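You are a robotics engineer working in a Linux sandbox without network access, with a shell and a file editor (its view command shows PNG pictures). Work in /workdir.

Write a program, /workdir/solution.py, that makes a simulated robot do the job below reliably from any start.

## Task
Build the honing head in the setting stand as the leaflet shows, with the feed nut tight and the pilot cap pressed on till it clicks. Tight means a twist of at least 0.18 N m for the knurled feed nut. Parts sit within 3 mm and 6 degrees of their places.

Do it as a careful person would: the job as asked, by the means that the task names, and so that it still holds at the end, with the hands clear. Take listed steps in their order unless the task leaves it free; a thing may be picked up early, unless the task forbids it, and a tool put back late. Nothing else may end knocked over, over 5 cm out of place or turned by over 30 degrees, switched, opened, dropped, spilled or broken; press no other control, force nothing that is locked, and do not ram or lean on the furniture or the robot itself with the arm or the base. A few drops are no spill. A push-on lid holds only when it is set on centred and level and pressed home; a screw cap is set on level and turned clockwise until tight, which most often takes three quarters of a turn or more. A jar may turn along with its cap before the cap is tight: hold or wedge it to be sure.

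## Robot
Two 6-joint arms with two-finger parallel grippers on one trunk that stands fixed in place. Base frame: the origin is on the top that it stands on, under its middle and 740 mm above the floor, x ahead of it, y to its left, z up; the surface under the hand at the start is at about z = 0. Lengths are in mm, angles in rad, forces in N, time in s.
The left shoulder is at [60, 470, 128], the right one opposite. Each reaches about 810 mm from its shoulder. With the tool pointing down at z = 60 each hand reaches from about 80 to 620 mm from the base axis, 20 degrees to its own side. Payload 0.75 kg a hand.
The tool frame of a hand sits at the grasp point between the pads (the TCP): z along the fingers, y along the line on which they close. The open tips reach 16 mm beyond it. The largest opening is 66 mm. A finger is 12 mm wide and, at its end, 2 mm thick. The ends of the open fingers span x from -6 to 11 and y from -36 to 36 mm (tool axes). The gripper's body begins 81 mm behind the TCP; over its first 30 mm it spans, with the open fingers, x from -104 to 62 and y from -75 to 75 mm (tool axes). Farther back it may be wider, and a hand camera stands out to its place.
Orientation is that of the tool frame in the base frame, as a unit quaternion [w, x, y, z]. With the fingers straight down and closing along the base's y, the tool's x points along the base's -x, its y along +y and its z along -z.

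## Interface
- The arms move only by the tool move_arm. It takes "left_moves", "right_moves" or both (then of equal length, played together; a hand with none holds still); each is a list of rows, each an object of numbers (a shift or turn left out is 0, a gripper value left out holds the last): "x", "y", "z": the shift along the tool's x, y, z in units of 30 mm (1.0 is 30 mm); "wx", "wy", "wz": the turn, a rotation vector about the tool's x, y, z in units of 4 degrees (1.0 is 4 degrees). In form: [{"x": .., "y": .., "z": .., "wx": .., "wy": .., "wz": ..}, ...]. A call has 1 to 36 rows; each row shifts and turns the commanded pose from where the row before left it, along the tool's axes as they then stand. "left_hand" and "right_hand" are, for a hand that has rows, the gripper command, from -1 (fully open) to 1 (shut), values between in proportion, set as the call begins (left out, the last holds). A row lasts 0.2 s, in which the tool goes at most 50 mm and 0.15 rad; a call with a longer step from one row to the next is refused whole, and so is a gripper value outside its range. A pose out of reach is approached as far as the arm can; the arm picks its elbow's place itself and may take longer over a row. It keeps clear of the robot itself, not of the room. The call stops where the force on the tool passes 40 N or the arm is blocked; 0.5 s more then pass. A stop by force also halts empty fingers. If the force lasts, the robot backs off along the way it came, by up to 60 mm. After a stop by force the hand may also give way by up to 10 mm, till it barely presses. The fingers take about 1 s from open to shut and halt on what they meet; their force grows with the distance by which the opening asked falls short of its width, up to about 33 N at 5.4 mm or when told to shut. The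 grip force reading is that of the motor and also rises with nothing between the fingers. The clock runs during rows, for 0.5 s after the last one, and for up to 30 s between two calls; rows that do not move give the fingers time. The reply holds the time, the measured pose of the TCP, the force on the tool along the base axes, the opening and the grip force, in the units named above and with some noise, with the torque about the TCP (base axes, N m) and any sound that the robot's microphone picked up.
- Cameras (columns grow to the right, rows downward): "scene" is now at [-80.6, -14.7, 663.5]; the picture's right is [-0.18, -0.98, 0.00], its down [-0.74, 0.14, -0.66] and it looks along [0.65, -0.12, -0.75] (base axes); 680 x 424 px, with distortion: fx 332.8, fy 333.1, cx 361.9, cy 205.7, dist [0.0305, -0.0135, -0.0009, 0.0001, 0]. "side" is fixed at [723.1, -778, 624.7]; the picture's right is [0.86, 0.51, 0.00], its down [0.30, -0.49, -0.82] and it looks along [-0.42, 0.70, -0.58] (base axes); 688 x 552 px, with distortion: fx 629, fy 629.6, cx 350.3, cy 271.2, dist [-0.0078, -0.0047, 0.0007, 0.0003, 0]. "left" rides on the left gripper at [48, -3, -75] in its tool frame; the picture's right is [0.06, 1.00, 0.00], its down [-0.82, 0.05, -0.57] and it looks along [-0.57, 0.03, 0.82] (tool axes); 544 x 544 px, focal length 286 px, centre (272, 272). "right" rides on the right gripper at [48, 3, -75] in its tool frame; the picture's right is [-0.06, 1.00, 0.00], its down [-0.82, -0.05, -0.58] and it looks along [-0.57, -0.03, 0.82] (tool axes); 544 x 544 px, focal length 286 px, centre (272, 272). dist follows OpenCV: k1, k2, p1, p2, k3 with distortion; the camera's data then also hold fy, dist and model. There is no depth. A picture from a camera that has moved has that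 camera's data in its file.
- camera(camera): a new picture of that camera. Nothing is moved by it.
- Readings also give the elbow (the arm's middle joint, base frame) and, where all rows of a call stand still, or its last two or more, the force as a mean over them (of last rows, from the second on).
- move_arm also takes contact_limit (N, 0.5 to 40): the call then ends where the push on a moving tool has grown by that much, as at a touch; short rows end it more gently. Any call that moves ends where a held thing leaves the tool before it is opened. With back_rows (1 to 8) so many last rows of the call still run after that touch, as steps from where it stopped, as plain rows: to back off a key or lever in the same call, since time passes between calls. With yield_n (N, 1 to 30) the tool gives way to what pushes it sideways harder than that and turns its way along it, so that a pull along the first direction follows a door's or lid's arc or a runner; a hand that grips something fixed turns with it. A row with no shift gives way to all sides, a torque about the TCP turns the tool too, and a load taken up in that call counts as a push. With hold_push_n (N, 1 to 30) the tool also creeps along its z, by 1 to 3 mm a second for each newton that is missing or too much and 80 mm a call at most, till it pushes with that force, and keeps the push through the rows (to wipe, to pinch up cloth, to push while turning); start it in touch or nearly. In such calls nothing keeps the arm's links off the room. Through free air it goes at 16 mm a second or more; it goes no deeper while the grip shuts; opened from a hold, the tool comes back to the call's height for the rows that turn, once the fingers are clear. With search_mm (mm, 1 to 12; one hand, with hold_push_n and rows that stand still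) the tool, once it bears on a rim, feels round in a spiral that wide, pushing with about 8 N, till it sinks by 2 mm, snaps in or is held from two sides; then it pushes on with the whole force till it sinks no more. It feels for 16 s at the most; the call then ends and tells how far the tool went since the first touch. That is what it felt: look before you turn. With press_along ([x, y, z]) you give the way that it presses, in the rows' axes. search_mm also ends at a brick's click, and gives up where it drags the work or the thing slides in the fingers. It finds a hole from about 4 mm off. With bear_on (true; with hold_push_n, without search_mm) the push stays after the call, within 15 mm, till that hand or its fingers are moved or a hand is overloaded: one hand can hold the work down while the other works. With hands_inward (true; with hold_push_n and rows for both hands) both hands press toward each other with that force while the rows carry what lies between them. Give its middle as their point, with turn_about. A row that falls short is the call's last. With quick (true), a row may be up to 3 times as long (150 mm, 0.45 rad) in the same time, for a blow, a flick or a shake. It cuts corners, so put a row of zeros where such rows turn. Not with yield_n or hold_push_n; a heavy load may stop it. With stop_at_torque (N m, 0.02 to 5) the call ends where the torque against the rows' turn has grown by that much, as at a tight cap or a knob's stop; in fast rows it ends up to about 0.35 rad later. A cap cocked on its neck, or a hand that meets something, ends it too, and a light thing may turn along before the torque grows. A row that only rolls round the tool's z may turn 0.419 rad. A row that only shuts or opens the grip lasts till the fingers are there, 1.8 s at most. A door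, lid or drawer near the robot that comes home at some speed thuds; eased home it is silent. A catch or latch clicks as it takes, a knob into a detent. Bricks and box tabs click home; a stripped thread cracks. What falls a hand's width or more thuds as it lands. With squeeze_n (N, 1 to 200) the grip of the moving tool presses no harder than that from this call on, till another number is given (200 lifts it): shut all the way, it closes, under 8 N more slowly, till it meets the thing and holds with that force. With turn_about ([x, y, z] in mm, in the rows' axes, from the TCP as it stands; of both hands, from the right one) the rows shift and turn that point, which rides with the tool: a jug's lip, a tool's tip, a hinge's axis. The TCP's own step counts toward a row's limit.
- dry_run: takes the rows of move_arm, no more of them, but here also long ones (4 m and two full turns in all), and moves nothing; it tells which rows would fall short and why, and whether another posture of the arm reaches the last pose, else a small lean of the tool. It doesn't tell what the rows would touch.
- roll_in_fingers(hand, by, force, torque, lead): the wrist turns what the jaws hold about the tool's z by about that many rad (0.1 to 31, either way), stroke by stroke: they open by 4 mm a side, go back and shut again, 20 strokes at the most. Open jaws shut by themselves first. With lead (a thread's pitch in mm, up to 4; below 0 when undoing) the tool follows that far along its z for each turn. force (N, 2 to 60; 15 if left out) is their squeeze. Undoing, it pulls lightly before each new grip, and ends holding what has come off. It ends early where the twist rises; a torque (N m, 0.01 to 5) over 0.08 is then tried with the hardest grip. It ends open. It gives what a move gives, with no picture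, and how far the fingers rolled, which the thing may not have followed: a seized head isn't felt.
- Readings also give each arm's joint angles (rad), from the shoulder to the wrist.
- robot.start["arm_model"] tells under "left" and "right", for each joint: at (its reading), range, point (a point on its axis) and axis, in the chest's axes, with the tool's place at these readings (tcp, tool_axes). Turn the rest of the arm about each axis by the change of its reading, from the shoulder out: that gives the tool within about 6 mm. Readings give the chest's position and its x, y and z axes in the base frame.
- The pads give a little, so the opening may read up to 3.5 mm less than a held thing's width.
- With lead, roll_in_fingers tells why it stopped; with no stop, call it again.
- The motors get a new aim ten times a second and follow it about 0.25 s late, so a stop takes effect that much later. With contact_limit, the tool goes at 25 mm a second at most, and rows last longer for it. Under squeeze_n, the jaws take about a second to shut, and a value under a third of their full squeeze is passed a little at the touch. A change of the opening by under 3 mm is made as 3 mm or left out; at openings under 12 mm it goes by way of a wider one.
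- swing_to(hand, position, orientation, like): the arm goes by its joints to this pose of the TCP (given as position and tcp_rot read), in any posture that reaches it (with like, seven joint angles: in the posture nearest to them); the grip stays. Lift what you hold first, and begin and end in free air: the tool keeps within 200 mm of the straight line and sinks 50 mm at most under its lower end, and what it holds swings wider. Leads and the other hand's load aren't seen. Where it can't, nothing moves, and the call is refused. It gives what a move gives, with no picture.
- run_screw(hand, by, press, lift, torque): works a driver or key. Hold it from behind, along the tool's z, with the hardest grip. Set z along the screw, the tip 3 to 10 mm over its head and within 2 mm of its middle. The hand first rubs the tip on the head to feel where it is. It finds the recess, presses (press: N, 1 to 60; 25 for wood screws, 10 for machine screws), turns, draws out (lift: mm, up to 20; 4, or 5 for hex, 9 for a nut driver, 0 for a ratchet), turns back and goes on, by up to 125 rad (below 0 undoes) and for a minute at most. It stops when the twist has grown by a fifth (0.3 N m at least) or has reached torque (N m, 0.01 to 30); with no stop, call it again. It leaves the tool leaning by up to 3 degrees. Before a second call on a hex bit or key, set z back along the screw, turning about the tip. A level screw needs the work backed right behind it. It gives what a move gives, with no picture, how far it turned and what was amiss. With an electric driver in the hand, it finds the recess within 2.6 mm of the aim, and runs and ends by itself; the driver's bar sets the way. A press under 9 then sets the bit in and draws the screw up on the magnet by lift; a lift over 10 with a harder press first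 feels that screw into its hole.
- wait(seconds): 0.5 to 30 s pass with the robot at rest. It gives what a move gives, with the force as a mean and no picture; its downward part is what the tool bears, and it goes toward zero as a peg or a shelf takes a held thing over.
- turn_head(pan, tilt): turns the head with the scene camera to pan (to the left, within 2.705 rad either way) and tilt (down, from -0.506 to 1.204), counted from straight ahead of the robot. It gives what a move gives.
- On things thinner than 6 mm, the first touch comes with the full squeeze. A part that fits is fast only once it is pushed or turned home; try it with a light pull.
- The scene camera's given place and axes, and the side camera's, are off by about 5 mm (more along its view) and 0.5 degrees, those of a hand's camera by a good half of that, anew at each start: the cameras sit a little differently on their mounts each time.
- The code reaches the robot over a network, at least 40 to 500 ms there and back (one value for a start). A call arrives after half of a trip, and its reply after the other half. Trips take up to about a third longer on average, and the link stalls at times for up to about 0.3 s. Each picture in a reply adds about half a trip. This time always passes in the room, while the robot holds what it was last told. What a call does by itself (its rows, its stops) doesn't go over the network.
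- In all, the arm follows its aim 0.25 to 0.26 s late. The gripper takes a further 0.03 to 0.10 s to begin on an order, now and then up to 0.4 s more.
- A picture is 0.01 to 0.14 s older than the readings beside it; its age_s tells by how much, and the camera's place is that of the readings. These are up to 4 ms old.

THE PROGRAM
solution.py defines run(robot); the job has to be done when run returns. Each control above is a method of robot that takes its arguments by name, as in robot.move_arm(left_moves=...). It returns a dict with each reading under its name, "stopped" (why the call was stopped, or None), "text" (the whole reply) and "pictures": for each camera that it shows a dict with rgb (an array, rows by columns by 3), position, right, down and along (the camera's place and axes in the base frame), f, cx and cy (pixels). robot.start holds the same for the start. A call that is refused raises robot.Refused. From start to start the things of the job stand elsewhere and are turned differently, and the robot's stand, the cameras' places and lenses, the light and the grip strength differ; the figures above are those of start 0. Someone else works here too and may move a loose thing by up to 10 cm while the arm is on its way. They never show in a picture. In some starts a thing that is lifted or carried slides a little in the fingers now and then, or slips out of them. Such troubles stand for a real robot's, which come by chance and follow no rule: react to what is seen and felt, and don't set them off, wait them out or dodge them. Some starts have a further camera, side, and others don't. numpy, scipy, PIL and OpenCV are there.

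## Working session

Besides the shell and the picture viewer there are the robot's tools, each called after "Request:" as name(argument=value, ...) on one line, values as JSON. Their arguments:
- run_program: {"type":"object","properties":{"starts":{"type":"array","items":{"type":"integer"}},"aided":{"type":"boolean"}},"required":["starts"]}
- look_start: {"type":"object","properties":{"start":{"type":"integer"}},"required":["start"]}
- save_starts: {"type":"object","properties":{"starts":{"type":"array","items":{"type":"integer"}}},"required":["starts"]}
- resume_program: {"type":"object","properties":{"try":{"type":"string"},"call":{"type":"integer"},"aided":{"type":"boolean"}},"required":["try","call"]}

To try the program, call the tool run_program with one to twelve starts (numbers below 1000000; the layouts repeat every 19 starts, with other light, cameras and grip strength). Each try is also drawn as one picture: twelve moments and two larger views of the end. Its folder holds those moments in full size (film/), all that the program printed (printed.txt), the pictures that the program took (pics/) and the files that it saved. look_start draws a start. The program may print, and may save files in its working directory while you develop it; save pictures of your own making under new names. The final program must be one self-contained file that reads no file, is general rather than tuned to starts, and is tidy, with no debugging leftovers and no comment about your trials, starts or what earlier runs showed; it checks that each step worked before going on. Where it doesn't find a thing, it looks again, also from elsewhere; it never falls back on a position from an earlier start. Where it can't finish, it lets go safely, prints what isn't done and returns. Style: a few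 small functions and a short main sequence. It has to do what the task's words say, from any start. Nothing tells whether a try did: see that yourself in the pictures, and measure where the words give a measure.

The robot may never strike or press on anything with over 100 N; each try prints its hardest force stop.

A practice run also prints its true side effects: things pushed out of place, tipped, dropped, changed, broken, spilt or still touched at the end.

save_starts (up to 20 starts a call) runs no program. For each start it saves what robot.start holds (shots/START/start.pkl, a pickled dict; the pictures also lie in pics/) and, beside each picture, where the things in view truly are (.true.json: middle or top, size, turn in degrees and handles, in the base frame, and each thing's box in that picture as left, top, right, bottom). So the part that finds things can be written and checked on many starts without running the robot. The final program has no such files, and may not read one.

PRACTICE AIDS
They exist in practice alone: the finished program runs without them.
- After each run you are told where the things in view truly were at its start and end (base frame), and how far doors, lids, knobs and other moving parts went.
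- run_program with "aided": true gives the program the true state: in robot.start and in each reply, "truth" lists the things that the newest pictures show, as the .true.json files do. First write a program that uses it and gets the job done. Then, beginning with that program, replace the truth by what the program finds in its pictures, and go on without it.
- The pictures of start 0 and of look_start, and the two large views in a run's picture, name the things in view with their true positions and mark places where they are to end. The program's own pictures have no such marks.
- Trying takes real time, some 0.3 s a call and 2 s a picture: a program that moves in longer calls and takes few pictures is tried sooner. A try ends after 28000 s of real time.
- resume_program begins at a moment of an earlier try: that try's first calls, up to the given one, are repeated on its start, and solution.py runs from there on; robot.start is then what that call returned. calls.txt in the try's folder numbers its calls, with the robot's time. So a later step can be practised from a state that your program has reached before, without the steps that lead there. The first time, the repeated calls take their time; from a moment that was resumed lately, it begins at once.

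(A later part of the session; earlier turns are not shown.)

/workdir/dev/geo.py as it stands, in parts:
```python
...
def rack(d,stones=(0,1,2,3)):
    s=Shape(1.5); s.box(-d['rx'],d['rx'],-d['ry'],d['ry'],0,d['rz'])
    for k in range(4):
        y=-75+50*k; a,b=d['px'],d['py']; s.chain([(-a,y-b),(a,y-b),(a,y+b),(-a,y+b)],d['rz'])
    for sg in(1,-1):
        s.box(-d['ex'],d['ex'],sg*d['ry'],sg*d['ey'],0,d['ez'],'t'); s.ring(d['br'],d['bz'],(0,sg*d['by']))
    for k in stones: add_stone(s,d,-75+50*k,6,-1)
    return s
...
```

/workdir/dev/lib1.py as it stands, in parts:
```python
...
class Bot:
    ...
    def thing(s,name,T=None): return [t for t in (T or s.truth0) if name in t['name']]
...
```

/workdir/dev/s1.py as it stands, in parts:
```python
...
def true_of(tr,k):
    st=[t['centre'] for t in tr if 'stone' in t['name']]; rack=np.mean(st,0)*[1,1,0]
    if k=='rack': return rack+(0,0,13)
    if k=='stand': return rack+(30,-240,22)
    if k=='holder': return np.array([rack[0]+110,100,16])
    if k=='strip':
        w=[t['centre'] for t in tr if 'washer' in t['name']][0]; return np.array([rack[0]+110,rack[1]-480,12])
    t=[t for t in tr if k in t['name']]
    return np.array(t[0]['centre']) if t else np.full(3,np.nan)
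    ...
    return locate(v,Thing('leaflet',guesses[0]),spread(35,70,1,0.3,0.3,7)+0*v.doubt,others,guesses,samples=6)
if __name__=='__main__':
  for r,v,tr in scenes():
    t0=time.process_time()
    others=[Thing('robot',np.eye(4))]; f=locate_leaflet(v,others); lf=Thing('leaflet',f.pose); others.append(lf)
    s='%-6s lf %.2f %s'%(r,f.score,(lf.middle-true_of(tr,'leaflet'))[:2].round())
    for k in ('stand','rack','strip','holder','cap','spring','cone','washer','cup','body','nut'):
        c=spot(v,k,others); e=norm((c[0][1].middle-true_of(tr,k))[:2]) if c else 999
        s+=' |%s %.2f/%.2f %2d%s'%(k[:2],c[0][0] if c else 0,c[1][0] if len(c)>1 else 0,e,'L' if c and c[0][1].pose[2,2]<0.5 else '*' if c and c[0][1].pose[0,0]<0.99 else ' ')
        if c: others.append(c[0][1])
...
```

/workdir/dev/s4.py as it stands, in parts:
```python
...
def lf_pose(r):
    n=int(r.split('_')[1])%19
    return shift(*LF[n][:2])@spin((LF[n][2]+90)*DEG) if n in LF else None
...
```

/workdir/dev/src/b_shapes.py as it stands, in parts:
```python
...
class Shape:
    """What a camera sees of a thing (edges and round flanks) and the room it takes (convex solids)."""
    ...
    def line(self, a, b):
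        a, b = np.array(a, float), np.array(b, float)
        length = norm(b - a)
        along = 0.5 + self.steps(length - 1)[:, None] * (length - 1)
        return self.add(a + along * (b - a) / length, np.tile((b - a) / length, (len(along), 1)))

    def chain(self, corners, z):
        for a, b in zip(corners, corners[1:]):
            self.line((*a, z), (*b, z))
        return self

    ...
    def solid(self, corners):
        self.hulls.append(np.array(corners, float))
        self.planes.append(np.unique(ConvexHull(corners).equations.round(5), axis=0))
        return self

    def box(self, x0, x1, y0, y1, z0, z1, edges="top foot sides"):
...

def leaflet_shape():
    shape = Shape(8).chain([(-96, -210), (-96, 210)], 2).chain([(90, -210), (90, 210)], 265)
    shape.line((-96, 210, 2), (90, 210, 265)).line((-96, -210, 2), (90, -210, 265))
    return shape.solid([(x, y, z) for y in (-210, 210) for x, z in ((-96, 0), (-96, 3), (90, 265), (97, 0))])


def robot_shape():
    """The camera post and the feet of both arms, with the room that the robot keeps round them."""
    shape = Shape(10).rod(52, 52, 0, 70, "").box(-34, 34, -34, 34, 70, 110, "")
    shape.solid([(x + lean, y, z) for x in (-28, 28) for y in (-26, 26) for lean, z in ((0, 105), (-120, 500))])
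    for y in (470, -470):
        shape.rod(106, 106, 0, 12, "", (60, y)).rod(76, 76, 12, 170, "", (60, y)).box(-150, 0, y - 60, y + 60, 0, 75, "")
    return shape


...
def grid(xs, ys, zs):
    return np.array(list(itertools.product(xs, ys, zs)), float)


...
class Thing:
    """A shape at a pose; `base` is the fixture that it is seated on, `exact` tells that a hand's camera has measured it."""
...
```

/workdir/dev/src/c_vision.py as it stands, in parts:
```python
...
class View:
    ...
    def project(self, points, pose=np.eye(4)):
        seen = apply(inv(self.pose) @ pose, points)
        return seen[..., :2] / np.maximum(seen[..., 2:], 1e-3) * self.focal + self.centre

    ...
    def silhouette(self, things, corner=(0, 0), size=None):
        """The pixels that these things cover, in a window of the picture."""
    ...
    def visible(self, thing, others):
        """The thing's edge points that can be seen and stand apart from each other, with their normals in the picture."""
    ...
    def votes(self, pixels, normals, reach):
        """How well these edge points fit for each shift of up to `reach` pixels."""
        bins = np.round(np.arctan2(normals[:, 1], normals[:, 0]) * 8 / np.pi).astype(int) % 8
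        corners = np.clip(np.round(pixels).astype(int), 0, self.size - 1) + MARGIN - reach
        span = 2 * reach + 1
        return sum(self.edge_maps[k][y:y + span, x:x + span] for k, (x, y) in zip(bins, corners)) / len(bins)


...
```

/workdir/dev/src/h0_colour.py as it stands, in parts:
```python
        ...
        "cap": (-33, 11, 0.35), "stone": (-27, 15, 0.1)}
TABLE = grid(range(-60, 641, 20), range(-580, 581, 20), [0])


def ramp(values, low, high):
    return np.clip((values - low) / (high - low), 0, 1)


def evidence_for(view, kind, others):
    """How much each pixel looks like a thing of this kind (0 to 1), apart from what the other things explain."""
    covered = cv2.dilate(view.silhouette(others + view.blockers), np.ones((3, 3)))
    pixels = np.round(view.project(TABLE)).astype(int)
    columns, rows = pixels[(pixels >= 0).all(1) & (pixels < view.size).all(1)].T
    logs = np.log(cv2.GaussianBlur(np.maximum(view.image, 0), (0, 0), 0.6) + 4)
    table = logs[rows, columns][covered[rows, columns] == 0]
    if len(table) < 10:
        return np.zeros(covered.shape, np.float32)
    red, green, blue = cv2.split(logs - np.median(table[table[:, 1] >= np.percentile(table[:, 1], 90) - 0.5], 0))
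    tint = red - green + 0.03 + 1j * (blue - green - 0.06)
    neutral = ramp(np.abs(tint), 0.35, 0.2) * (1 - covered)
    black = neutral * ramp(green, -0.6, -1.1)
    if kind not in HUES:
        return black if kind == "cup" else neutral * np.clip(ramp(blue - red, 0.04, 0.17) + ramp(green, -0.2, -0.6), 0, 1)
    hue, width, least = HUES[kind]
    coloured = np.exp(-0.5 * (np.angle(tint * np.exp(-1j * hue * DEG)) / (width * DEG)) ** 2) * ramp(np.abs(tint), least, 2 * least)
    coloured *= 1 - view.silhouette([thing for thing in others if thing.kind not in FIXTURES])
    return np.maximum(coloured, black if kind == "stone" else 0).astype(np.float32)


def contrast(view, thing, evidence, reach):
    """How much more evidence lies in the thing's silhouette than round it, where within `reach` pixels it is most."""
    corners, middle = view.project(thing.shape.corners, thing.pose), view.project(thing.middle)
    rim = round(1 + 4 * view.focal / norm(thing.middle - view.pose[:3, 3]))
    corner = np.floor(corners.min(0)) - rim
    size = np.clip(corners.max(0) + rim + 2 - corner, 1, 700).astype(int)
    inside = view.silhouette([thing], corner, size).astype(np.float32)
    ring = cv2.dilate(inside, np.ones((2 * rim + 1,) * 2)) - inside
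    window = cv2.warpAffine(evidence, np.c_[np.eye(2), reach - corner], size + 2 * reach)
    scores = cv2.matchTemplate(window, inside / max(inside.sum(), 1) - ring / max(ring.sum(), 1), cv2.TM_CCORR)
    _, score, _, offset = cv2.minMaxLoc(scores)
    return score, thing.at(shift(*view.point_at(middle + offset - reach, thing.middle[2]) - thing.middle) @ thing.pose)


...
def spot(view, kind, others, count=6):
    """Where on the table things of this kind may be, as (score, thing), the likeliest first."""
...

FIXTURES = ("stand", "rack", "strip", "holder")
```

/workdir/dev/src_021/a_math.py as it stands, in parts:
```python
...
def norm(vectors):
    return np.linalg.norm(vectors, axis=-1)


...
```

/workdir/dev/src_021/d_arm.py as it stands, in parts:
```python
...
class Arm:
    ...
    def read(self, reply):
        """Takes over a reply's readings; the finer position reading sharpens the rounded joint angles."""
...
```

```bash
cd /workdir/dev; python3 - <<'E'
p='src/b_shapes.py'; s=open(p).read()
a=s.index('def leaflet_shape'); b=s.index('def robot_shape')
s=s[:a]+'''def leaflet_shape():
    shape = Shape(8).chain([(-96, -210), (-96, 210)], 2).chain([(53, -210), (53, 210)], 265)
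    shape.line((-96, 210, 2), (53, 210, 265)).line((-96, -210, 2), (53, -210, 265))
    return shape.solid([(x, y, z) for y in (-210, 210) for x, z in ((-96, 0), (-96, 2), (53, 265), (97, 0))])


'''+s[b:]
open(p,'w').write(s)
p='src/h0_colour.py'; s=open(p).read()
s=s.replace('''    neutral = ramp(np.abs(tint), 0.35, 0.2) * (1 - covered)
''','''    on_table = view.silhouette([TABLE_TOP])
    neutral = ramp(np.abs(tint), 0.35, 0.2) * (1 - covered) * on_table
''').replace('''    coloured *= 1 - view.silhouette([thing for thing in others if thing.kind not in FIXTURES])
''','''    coloured *= on_table * (1 - view.silhouette([thing for thing in others if thing.kind not in FIXTURES]))
''').replace('''TABLE = grid(range(-60, 641, 20), range(-580, 581, 20), [0])
''','''TABLE = grid(range(-60, 641, 20), range(-580, 581, 20), [0])
TABLE_TOP = Thing("table", np.eye(4), Shape(1).box(-60, 660, -590, 590, -1, 0, ""))
''').replace('''    _, score, _, offset = cv2.minMaxLoc(scores)
''','''    points, normals = view.visible(thing, [])
    if len(points) > 12 and EW:
        step = len(points) // 100 + 1
        scores = scores + EW * view.votes(view.project(points[::step], thing.pose), normals[::step], reach)
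    _, score, _, offset = cv2.minMaxLoc(scores)
''').replace("FIXTURES = (","EW = 1\nFIXTURES = (")
open(p,'w').write(s)
p='s1.py'; s=open(p).read()
s=s.replace("np.array([rack[0]+110,100,16])","np.array([rack[0]+110,rack[1]-40,16])")
s=s.replace("if __name__=='__main__':","if __name__=='__main__':\n  from s4 import lf_pose\n  import env; env.EW=float(sys.argv[1])")
s=s.replace("(lf.middle-true_of(tr,'leaflet'))[:2].round())","'%3d'%norm((lf.pose-(lf.pose if lf_pose(r) is None else lf_pose(r)))[:2,3]))")
s=s.replace("c=spot(v,k,others);","c=spot(v,k,others); c=c[:1]+[x for x in c[1:] if norm(x[1].middle-c[0][1].middle)>35];")
s=s.replace("' |%s %.2f/%.2f %2d%s'%(k[:2],c[0][0] if c else 0,c[1][0] if len(c)>1 else 0,","'|%s%3d/%2d %2d%s'%(k[:2],100*c[0][0] if c else 0,100*c[1][0] if len(c)>1 else 0,")
open(p,'w').write(s)
E
OMP_NUM_THREADS=1 python3 s1.py 1.5
```

```text
21_0   lf 0.81   5|st135/ 0  4 |ra139/90  2 |st131/87  6 |ho133/80  9 |ca120/ 0  5 |sp155/80  4 |co164/64 15L|wa126/ 0 16 |cu171/85  4 |bo102/79  6 |nu161/92  5  1.7
22_14  lf 0.54   9|st144/ 0  9 |ra157/101  6 |st145/73 11 |ho140/96 11 |ca140/77 11 |sp148/83  9 |co176/79 10 |wa129/ 0 11 |cu168/74  7 |bo126/52  8L|nu158/55  8  1.2
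22_5   lf 0.78  10|st143/ 0 10 |ra155/100 10 |st146/85 12 |ho150/86  3 |ca138/85 12L|sp150/80 10 |co108/75  8 |wa103/ 0  6 |cu151/75  9 |bo133/68 17 |nu162/81  8  1.7
22_10  lf 0.73   2|st143/ 0  5 |ra147/93  5 |st129/75  7 |ho127/66 11 |ca139/69  5L|sp142/85  4 |co146/86 21L|wa126/ 0  9 |cu124/78  5 |bo133/59  6 |nu154/54  4  1.6
22_4   lf 0.70   5|st126/ 0  6 |ra137/94  6 |st129/73  6 |ho132/75 13 |ca119/56  5L|sp111/76  4L|co 92/66  4 |wa107/ 0 10 |cu161/81  8 |bo120/50  5 |nu150/49  4  1.6
22_17  lf 0.77   5|st141/ 0  1 |ra159/94  5 |st142/87  2 |ho140/74 18 |ca138/87  1L|sp159/85  2 |co148/60  4 |wa134/ 0 14 |cu169/83  3 |bo101/88  0 |nu170/100  4  1.6
22_1   lf 0.51   0|st144/ 0  5 |ra135/98  7 |st140/64 10 |ho136/79 17 |ca125/76  8L|sp133/101 11 |co172/80  9 |wa120/ 0 25 |cu167/37  8 |bo 63/58 27L|nu147/49  6  1.6
22_11  lf 0.46  16|st146/ 0 14 |ra140/94 20 |st139/62 13 |ho144/79 15 |ca154/84 12 |sp151/71 14L|co169/66 11 |wa133/ 0 13 |cu171/71 17 |bo113/57 11 |nu164/56 12  1.6
22_13  lf 0.53  18|st136/ 0  8 |ra119/93  7 |st141/59 13 |ho128/80 23 |ca127/75  9L|sp140/95  9 |co162/64 12 |wa100/ 0 21 |cu162/85 10 |bo122/60  7 |nu151/58 11  1.5
22_16  lf 0.53   5|st141/ 0  8 |ra155/98  5 |st136/79 12 |ho141/81 10 |ca124/76  8L|sp133/69  8L|co171/75 11 |wa135/ 0  1 |cu165/64  9 |bo101/64 22 |nu158/55  9  1.5
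23_21  lf 0.59  12|st145/ 0  4 |ra156/97  8 |st140/61  3 |ho149/76 19 |ca160/77  3 |sp156/92  5 |co150/63  4 |wa122/ 0 16 |cu173/71  2 |bo118/61  9 |nu160/61  4  1.5
23_22  lf 0.76   6|st147/ 0  3 |ra156/96  5 |st147/115  0 |ho110/79 17 |ca141/81  0L|sp161/88  1 |co161/87  4 |wa139/35 19 |cu170/60  4 |bo 89/76  0L|nu149/73  3  1.7
23_25  lf 0.65  11|st144/ 0  5 |ra142/98  5 |st141/63  6 |ho142/80 19 |ca138/79  2L|sp147/88  6L|co168/66  7 |wa137/ 0 23 |cu166/77  3 |bo120/59  4 |nu167/61  3  1.6
23_26  lf 0.78  12|st129/ 0 15 |ra122/88 11 |st130/55 17 |ho134/81  9 |ca125/77 16L|sp149/85 15L|co161/73 14 |wa115/ 0 11 |cu161/74 13 |bo103/62 12 |nu156/63 15  1.6
23_27  lf 0.80   9|st142/ 0 10 |ra146/97 10 |st134/52 11 |ho146/68  5 |ca124/73 12L|sp154/79  9 |co172/66  8 |wa129/ 0  4 |cu124/70  9 |bo 97/75 14 |nu175/52  9  1.6
23_28  lf 0.62   4|st123/ 0  3 |ra155/97  6 |st140/100  7 |ho145/84 17 |ca144/87 10L|sp152/67  7 |co179/70  8L|wa126/ 0 11 |cu159/70  2 |bo105/89 387L|nu143/96  6  1.6
23_31  lf 0.82   7|st146/ 0  8 |ra146/96  8 |st138/53 12 |ho138/77 17 |ca128/71  7L|sp142/84  8 |co164/67  7 |wa 91/ 0 14 |cu179/73 10 |bo111/71  7 |nu154/53  8  1.6
23_34  lf 0.47   8|st133/ 0  4 |ra153/97  8 |st138/74  7 |ho144/86 13 |ca 70/65 167 |sp149/ 0  6 |co121/77  4 |wa119/ 0 13 |cu162/81 12 |bo113/58  4 |nu153/51  7  1.6
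23_37  lf 0.64   4|st135/ 0  5 |ra159/95  5 |st139/77  6 |ho144/90 13 |ca128/78  5L|sp147/80  6 |co168/65  3 |wa124/ 0  8 |cu133/79  4 |bo129/66  8 |nu146/77  8  1.7
23_19  lf 0.74   5|st135/ 0  4 |ra149/90  7 |st131/93  5 |ho132/79 13 |ca121/ 0  4L|sp147/73  4 |co164/68 20L|wa110/ 0 14 |cu166/88  5 |bo103/75  4 |nu143/74  7  1.8
```

```bash
cd /workdir; ls; ls dev dev/src; wc -l dev/src/*
```

```text
dev
layouts.txt
pics
runs
shots
solution.py
start0
dev:
build.py
c1.py
cols.pkl
crop.py
d1.py
dbg.py
e1.py
e2.py
e3.py
e4.py
e5.py
e6.py
env.py
g1.py
g2.py
g3.py
g4.py
g5.py
g6.py
geo.py
k1.py
k2.py
k3.py
k4.py
k5.py
kin.py
kin_7_0.pkl
kin_7_12.pkl
lib0.py
lib1.py
logs.py
pnp.py
q1.py
q10.py
q2.py
q3.py
q4.py
q5.py
q6.py
q7.py
q8.py
q9.py
s1.py
s2.py
s3.py
s4.py
scenes.pkl
sheet.py
src
src_021
t1.py
t2.py
t3.py
t4.py
truthcell.py
v1.py
vis.py
x1.py
x2.py
x3.py
x3a.py
x4a.py
x4b.py
x4c.py
x4d.py
x4e.py
x5.py
x6.py

dev/src:
a_math.py
b_shapes.py
c_vision.py
d_arm.py
e_calib.py
f_cell.py
g_plan.py
h0_colour.py
h_find.py
i_steps.py
j_main.py
   87 dev/src/a_math.py
  270 dev/src/b_shapes.py
  168 dev/src/c_vision.py
  206 dev/src/d_arm.py
   69 dev/src/e_calib.py
  113 dev/src/f_cell.py
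  111 dev/src/g_plan.py
   80 dev/src/h0_colour.py
   94 dev/src/h_find.py
  237 dev/src/i_steps.py
  108 dev/src/j_main.py
 1543 total
```

```bash
cd /workdir/dev; cat src/a_math.py src/b_shapes.py
```

```text
"""Builds the honing head in the setting stand.

The hand cameras are calibrated on the fingers and the arms' joint offsets on the fixtures. Every part is then
found by fitting its edges in a picture, picked up, measured again in the fingers, set in place and checked.
Lengths are in mm and angles in rad; poses are 4 x 4 matrices in the base frame unless their name says otherwise.
"""
import functools
import itertools

import cv2
import numpy as np
from scipy.optimize import linear_sum_assignment
from scipy.spatial import ConvexHull, cKDTree
from scipy.spatial.transform import Rotation

cv2.setNumThreads(1)
DEG = np.pi / 180
RANDOM = np.random.default_rng(0)


class Failed(Exception):
    """A step did not work."""


# ---------------------------------------------------------------- poses

def frame(position=(0, 0, 0), turn=(0, 0, 0)):
    """The pose with this position and this rotation vector."""
    pose = np.eye(4)
    pose[:3, :3] = cv2.Rodrigues(np.array(turn, float))[0]
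    pose[:3, 3] = position
    return pose


def shift(x=0, y=0, z=0):
    return frame((x, y, z))


def spin(angle):
    return frame(turn=(0, 0, angle))


def pitch(angle):
    return frame(turn=(0, angle, 0))


def twist(vector):
    return frame(vector[:3], vector[3:])


def untwist(pose):
    return np.concatenate([pose[:3, 3], cv2.Rodrigues(pose[:3, :3])[0].ravel()])


def inv(pose):
    result = np.eye(4)
    result[:3, :3] = pose[:3, :3].T
    result[:3, 3] = -pose[:3, 3] @ pose[:3, :3]
    return result


def apply(pose, points):
    return np.asarray(points, float) @ pose[:3, :3].T + pose[:3, 3]


def norm(vectors):
    return np.linalg.norm(vectors, axis=-1)


def spread(x, y, z, rx, ry, rz):
    """The covariance of a pose from its standard deviations in mm and degrees."""
    return np.diag(np.square([x, y, z, rx * DEG, ry * DEG, rz * DEG]))


def carry_over(cov, pose):
    """A pose covariance given in some frame, seen from the frame that has this pose in it."""
    back = inv(pose)
    turn = back[:3, :3]
    adjoint = np.block([[turn, np.cross(back[:3, 3], turn.T).T], [np.zeros((3, 3)), turn]])
    return adjoint @ cov @ adjoint.T


def slopes_of(function, at):
    """How the pose function(at) moves, in its own frame, with each of its arguments."""
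    back = inv(function(at))
    return np.array([untwist(back @ function(at + 1e-3 * step)) / 1e-3 for step in np.eye(len(at))]).T


# ---------------------------------------------------------------- shapes

class Shape:
    """What a camera sees of a thing (edges and round flanks) and the room it takes (convex solids)."""

    def __init__(self, spacing):
        self.spacing = spacing
        self.points, self.tangents = np.zeros((0, 3)), np.zeros((0, 3))
        self.flanks, self.hulls, self.planes = [], [], []

    def steps(self, length, least=1):
        count = max(least, round(length / self.spacing))
        return (np.arange(count) + 0.5) / count

    def add(self, points, tangents):
        self.points, self.tangents = np.vstack([self.points, points]), np.vstack([self.tangents, tangents])
        return self

    def line(self, a, b):
        a, b = np.array(a, float), np.array(b, float)
        length = norm(b - a)
        along = 0.5 + self.steps(length - 1)[:, None] * (length - 1)
        return self.add(a + along * (b - a) / length, np.tile((b - a) / length, (len(along), 1)))

    def chain(self, corners, z):
        for a, b in zip(corners, corners[1:]):
            self.line((*a, z), (*b, z))
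        return self

    def rectangle(self, x0, x1, y0, y1, z):
        return self.chain([(x0, y0), (x1, y0), (x1, y1), (x0, y1), (x0, y0)], z)

    def ring(self, radius, z, at=(0, 0), start=0, end=2 * np.pi):
        angles = start + self.steps(radius * (end - start), 6) * (end - start)
        cos, sin = np.cos(angles), np.sin(angles)
        return self.add(np.c_[cos, sin, 0 * cos] * radius + (*at, z), np.c_[-sin, cos, 0 * cos])

    def flank(self, a, b, radius_a, radius_b):
        a, b = np.array(a, float), np.array(b, float)
        length = norm(b - a)
        self.flanks.append((a, (b - a) / length, radius_a, (radius_b - radius_a) / length, self.steps(length) * length))
        return self

    def solid(self, corners):
        self.hulls.append(np.array(corners, float))
        self.planes.append(np.unique(ConvexHull(corners).equations.round(5), axis=0))
        return self

    def box(self, x0, x1, y0, y1, z0, z1, edges="top foot sides"):
        for name, z in (("top", z1), ("foot", z0)):
            if name in edges:
                self.rectangle(x0, x1, y0, y1, z)
        if "sides" in edges:
            for x, y in itertools.product((x0, x1), (y0, y1)):
                self.line((x, y, z0), (x, y, z1))
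        return self.solid(list(itertools.product((x0, x1), (y0, y1), (z0, z1))))

    def rod(self, r0, r1, z0, z1, edges="top foot sides", at=(0, 0)):
        for name, radius, z in (("top", r1, z1), ("foot", r0, z0)):
            if name in edges:
                self.ring(radius, z, at)
        if "sides" in edges:
            self.flank((*at, z0), (*at, z1), r0, r1)
        return self.solid([(at[0] + radius * np.cos(angle), at[1] + radius * np.sin(angle), z)
                           for radius, z in ((r0, z0), (r1, z1)) for angle in np.arange(20) * np.pi / 10])

    def corners(self):
        return np.vstack(self.hulls)

    def middle(self):
        return (self.corners.min(0) + self.corners.max(0)) / 2

    def balls(self):
        """Middles and radii of balls that hold the solids."""
        middles = np.array([(hull.min(0) + hull.max(0)) / 2 for hull in self.hulls])
        return middles, np.array([norm(hull - middle).max() for hull, middle in zip(self.hulls, middles)])

    def outline(self, eye):
        """The edges and the flanks' outlines as seen from the eye, with their directions."""
        points, tangents = [self.points], [self.tangents]
        for foot, axis, radius, taper, along in self.flanks:
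            height = (eye - foot) @ axis
            out = eye - foot - height * axis
            distance = max(norm(out), 1e-6)
            cos = np.clip((radius + taper * height) / distance, -1, 1)
            for side in (1, -1):
                normal = (cos * out + side * np.sqrt(1 - cos ** 2) * np.cross(axis, out)) / distance
                points.append(foot + normal * radius + along[:, None] * (axis + taper * normal))
                tangents.append(np.tile((axis + taper * normal) * (abs(cos) < 0.97), (len(along), 1)))
        return np.vstack(points), np.vstack(tangents)

    def hides(self, points, eye, grown):
        """Which points the solids, grown by so much, hide from the eye."""
        hidden = np.zeros(len(points), bool)
        rays = eye - points
        for planes, middle, radius in zip(self.planes, *self.balls):
            near = np.flatnonzero(norm(np.cross(middle - points, rays)) < (radius + 2) * norm(rays))
            if len(near):
                rate = rays[near] @ planes[:, :3].T + 1e-9
                cut = -(points[near] @ planes[:, :3].T + planes[:, 3] - grown) / rate
                enters, leaves = np.where(rate < 0, cut, 0).max(1), np.where(rate > 0, cut, 1).min(1)
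                hidden[near] |= np.maximum(enters, 0) < np.minimum(leaves, 1)
        return hidden

    def gap(self, points, radii, within=30):
        """The least distance of these balls from the solids, counted up to `within`."""
        least = within
        for planes, middle, radius in zip(self.planes, *self.balls):
            near = norm(points - middle) < radius + radii + least
            if near.any():
                least = min(least, ((points[near] @ planes[:, :3].T + planes[:, 3]).max(1) - radii[near]).min())
        return least


def stand_shape():
    shape = Shape(2).box(-24, 24, -24, 24, 16, 42).rectangle(-9.8, 9.8, -9.8, 9.8, 42)
    corners = [(-47, -57), (47, -57), (47, 57), (-47, 57)]
    for a, b in zip(corners, corners[1:] + corners[:1]):
        shape.flank((*a, 13), (*b, 13), 3, 3).flank((*a, 5), (*b, 5), 3, 3)
    rounding = np.array([way for way in itertools.product((-1, 0, 1), repeat=3) if any(way)])
    shape.solid(np.vstack([3 * rounding / norm(rounding)[:, None] + (*a, z) for a in corners for z in (5, 13)]))
    for bolt in itertools.product((-37, 37), (-47, 47)):
        shape.ring(6, 17.2, bolt).rod(4.5, 4.5, 16, 21.2, "", bolt)
    return shape


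def bolted(shape, ear, start, end):
    """Adds the two ears by which a fixture is bolted down."""
    for side in (1, -1):
        shape.box(-ear, ear, side * start, side * end, 0, 3.5, "top")
    return shape


def rack_shape():
    shape = bolted(Shape(2.5).box(-20, 20, -100, 100, 0, 26), 11.8, 100, 122.6)
    for y in POCKETS:
        shape.rectangle(-7, 7, y - 7, y + 7, 26)
    return shape.ring(4.2, 6.7, (0, 112)).ring(4.2, 6.7, (0, -112))


def holder_shape():
    shape = Shape(2.5).box(-35, 35, -35, 35, 0, 6).box(-18, 18, -18, 18, 6, 32)
    return bolted(shape, 11.8, 35, 58)


def strip_shape():
    shape = bolted(Shape(2.5).box(-18, 18, -85, 85, 0, 6), 11.8, 85, 108)
    shape.rod(8, 8, 6, 18, "foot sides", (0, -60)).rod(3, 3, 18, 24, "", (0, -60))
    return shape.rod(3.5, 3.5, 6, 18, "top sides").rod(3.5, 3.5, 6, 18, "top sides", (0, 60))


def leaflet_shape():
    shape = Shape(8).chain([(-96, -210), (-96, 210)], 2).chain([(53, -210), (53, 210)], 265)
    shape.line((-96, 210, 2), (53, 210, 265)).line((-96, -210, 2), (53, -210, 265))
    return shape.solid([(x, y, z) for y in (-210, 210) for x, z in ((-96, 0), (-96, 2), (53, 265), (97, 0))])


def robot_shape():
    """The camera post and the feet of both arms, with the room that the robot keeps round them."""
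    shape = Shape(10).rod(52, 52, 0, 70, "").box(-34, 34, -34, 34, 70, 110, "")
    shape.solid([(x + lean, y, z) for x in (-28, 28) for y in (-26, 26) for lean, z in ((0, 105), (-120, 500))])
    for y in (470, -470):
        shape.rod(106, 106, 0, 12, "", (60, y)).rod(76, 76, 12, 170, "", (60, y)).box(-150, 0, y - 60, y + 60, 0, 75, "")
    return shape


def body_shape():
    shape = Shape(1.5).box(-8, 8, -8, 8, 0, 26, "foot sides").rod(21, 21, 26, 86, "foot sides").ring(9.65, 86)
    slot = np.array([(20.6, -3.83), (15.25, -3.83), (15.25, -6.3), (11.6, -6.3)])
    for quarter in np.arange(4) * np.pi / 2:
        corners = np.vstack([slot, slot[::-1] * (1, -1)]) @ spin(quarter)[:2, :2].T
        shape.chain(corners, 86).chain(corners[[0, -1]], 32.5)
        shape.ring(20.2, 86, start=quarter + 0.19, end=quarter + np.pi / 2 - 0.19)
        for corner in corners[[0, -1]]:
            shape.line((*corner, 32.5), (*corner, 86))
    return shape.rod(3.8, 3.8, 86, 121.5, "sides").rod(3.9, 3.9, 121.5, 136.5).rod(3, 3, 136.5, 156, "top sides")


def stone_shape():
    """A stone with its abrasive towards +x."""
    shape = Shape(1).box(-5.8, -2.85, -5.9, 5.9, 0, 62, "sides").box(-5.8, 0.14, -3.4, 3.4, 0, 62, "")
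    shape.box(-2.85, 5.65, -3.5, 3.5, 0, 50.7, "")
    for z, front in ((0, 5.65), (62, 0.14)):
        half = [(front, 3.4), (-2.85, 3.4), (-2.85, 5.9), (-5.8, 5.9)]
        shape.chain(half + [(x, -y) for x, y in half[::-1]] + half[:1], z)
    for y in (3.5, -3.5):
        shape.line((5.65, y, 0), (5.65, y, 50.7))
    return shape.chain([(0.14, 3.5), (5.65, 3.5), (5.65, -3.5), (0.14, -3.5)], 50.7)


def ring_shape(radius, height, bore):
    """A plain ring with chamfered rims."""
    shape = Shape(1).rod(radius, radius, 0.6, height - 0.6).rod(radius - 0.7, radius - 0.7, 0, height, "")
    return shape.ring(bore, height).ring(bore, 0)


def cone_shape():
    shape = Shape(1).rod(6.3, 8.3, 0, 18, "foot sides").rod(8.4, 8.4, 18, 49.2, "top sides").rod(7.6, 7.6, 49, 50, "")
    return shape.ring(4.9, 50).ring(4.9, 0)


def cap_shape():
    return Shape(1).rod(9, 9, 0, 13.7).rod(9, 5, 13.7, 18, "top sides")


def finger_corners(opening, side):
    """The corners of one finger in the tool frame: four each at its tip, its knee and its root."""
    sections = ((-0.95, 9.04, 0, 1.3, 16), (-15.36, 16.91, 3.97, 19.5, -24), (-27, 27, 4, 22, -62))
    return np.array([(x, side * (opening / 2 + y), z) for x0, x1, y0, y1, z in sections
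                     for x, y in ((x0, y0), (x1, y0), (x1, y1), (x0, y1))])


def fingers_shape(opening):
    shape = Shape(1)
    for side in (1, -1):
        corners = finger_corners(opening, side)
        for a, b in ((0, 1), (0, 4), (2, 6), (1, 2)):
            shape.line(corners[a], corners[b])
        shape.solid(corners[:8]).solid(corners[4:])
    return shape


def grid(xs, ys, zs):
    return np.array(list(itertools.product(xs, ys, zs)), float)


@functools.lru_cache(maxsize=32)
def hand_balls(opening):
    """Middles and radii of balls that cover the hand, in the tool frame."""
    fingers = []
    for side in (1, -1):
        tip, knee, root = finger_corners(opening, side).reshape(3, 4, 3)
        for a, b, count in ((tip, knee, 11), (knee, root, 6)):
            for share in np.linspace(0, 1, count):
                section = a + share * (b - a)
                fingers += [section + part * (np.roll(section, 1, 0) - section) for part in (0, 1 / 3, 2 / 3)]
    groups = ((np.vstack(fingers), 0),
              (grid((-22, 0, 22), np.linspace(-66, 66, 11), (-90, -104)), 13),
              (grid((38, 52), (-8, 8), (-80, -95)), 16),
              (grid(np.linspace(-90, -45, 4), (-14, 14), np.linspace(-97, -160, 5)), 20),
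              (grid((0,), (0,), (-130, -155, -180, -205)), 48))
    return np.vstack([points for points, _ in groups]), np.concatenate([[radius] * len(points) for points, radius in groups])


POCKETS = (-75, -25, 25, 75)
SHAPES = {"stand": stand_shape(), "rack": rack_shape(), "holder": holder_shape(), "strip": strip_shape(),
          "leaflet": leaflet_shape(), "robot": robot_shape(), "body": body_shape(), "stone": stone_shape(),
          "cone": cone_shape(), "cup": ring_shape(22.5, 16, 9.7), "spring": ring_shape(8, 18, 5.3),
          "washer": ring_shape(13, 6, 5.2), "nut": ring_shape(16, 14, 5.3), "cap": cap_shape()}


class Thing:
    """A shape at a pose; `base` is the fixture that it is seated on, `exact` tells that a hand's camera has measured it."""

    def __init__(self, kind, pose, shape=None):
        self.kind, self.pose, self.shape = kind, pose, shape or SHAPES[kind]
        self.base, self.exact = None, False

    def at(self, pose):
        return Thing(self.kind, pose, self.shape)

    @property
    def middle(self):
        return apply(self.pose, self.shape.middle)
```

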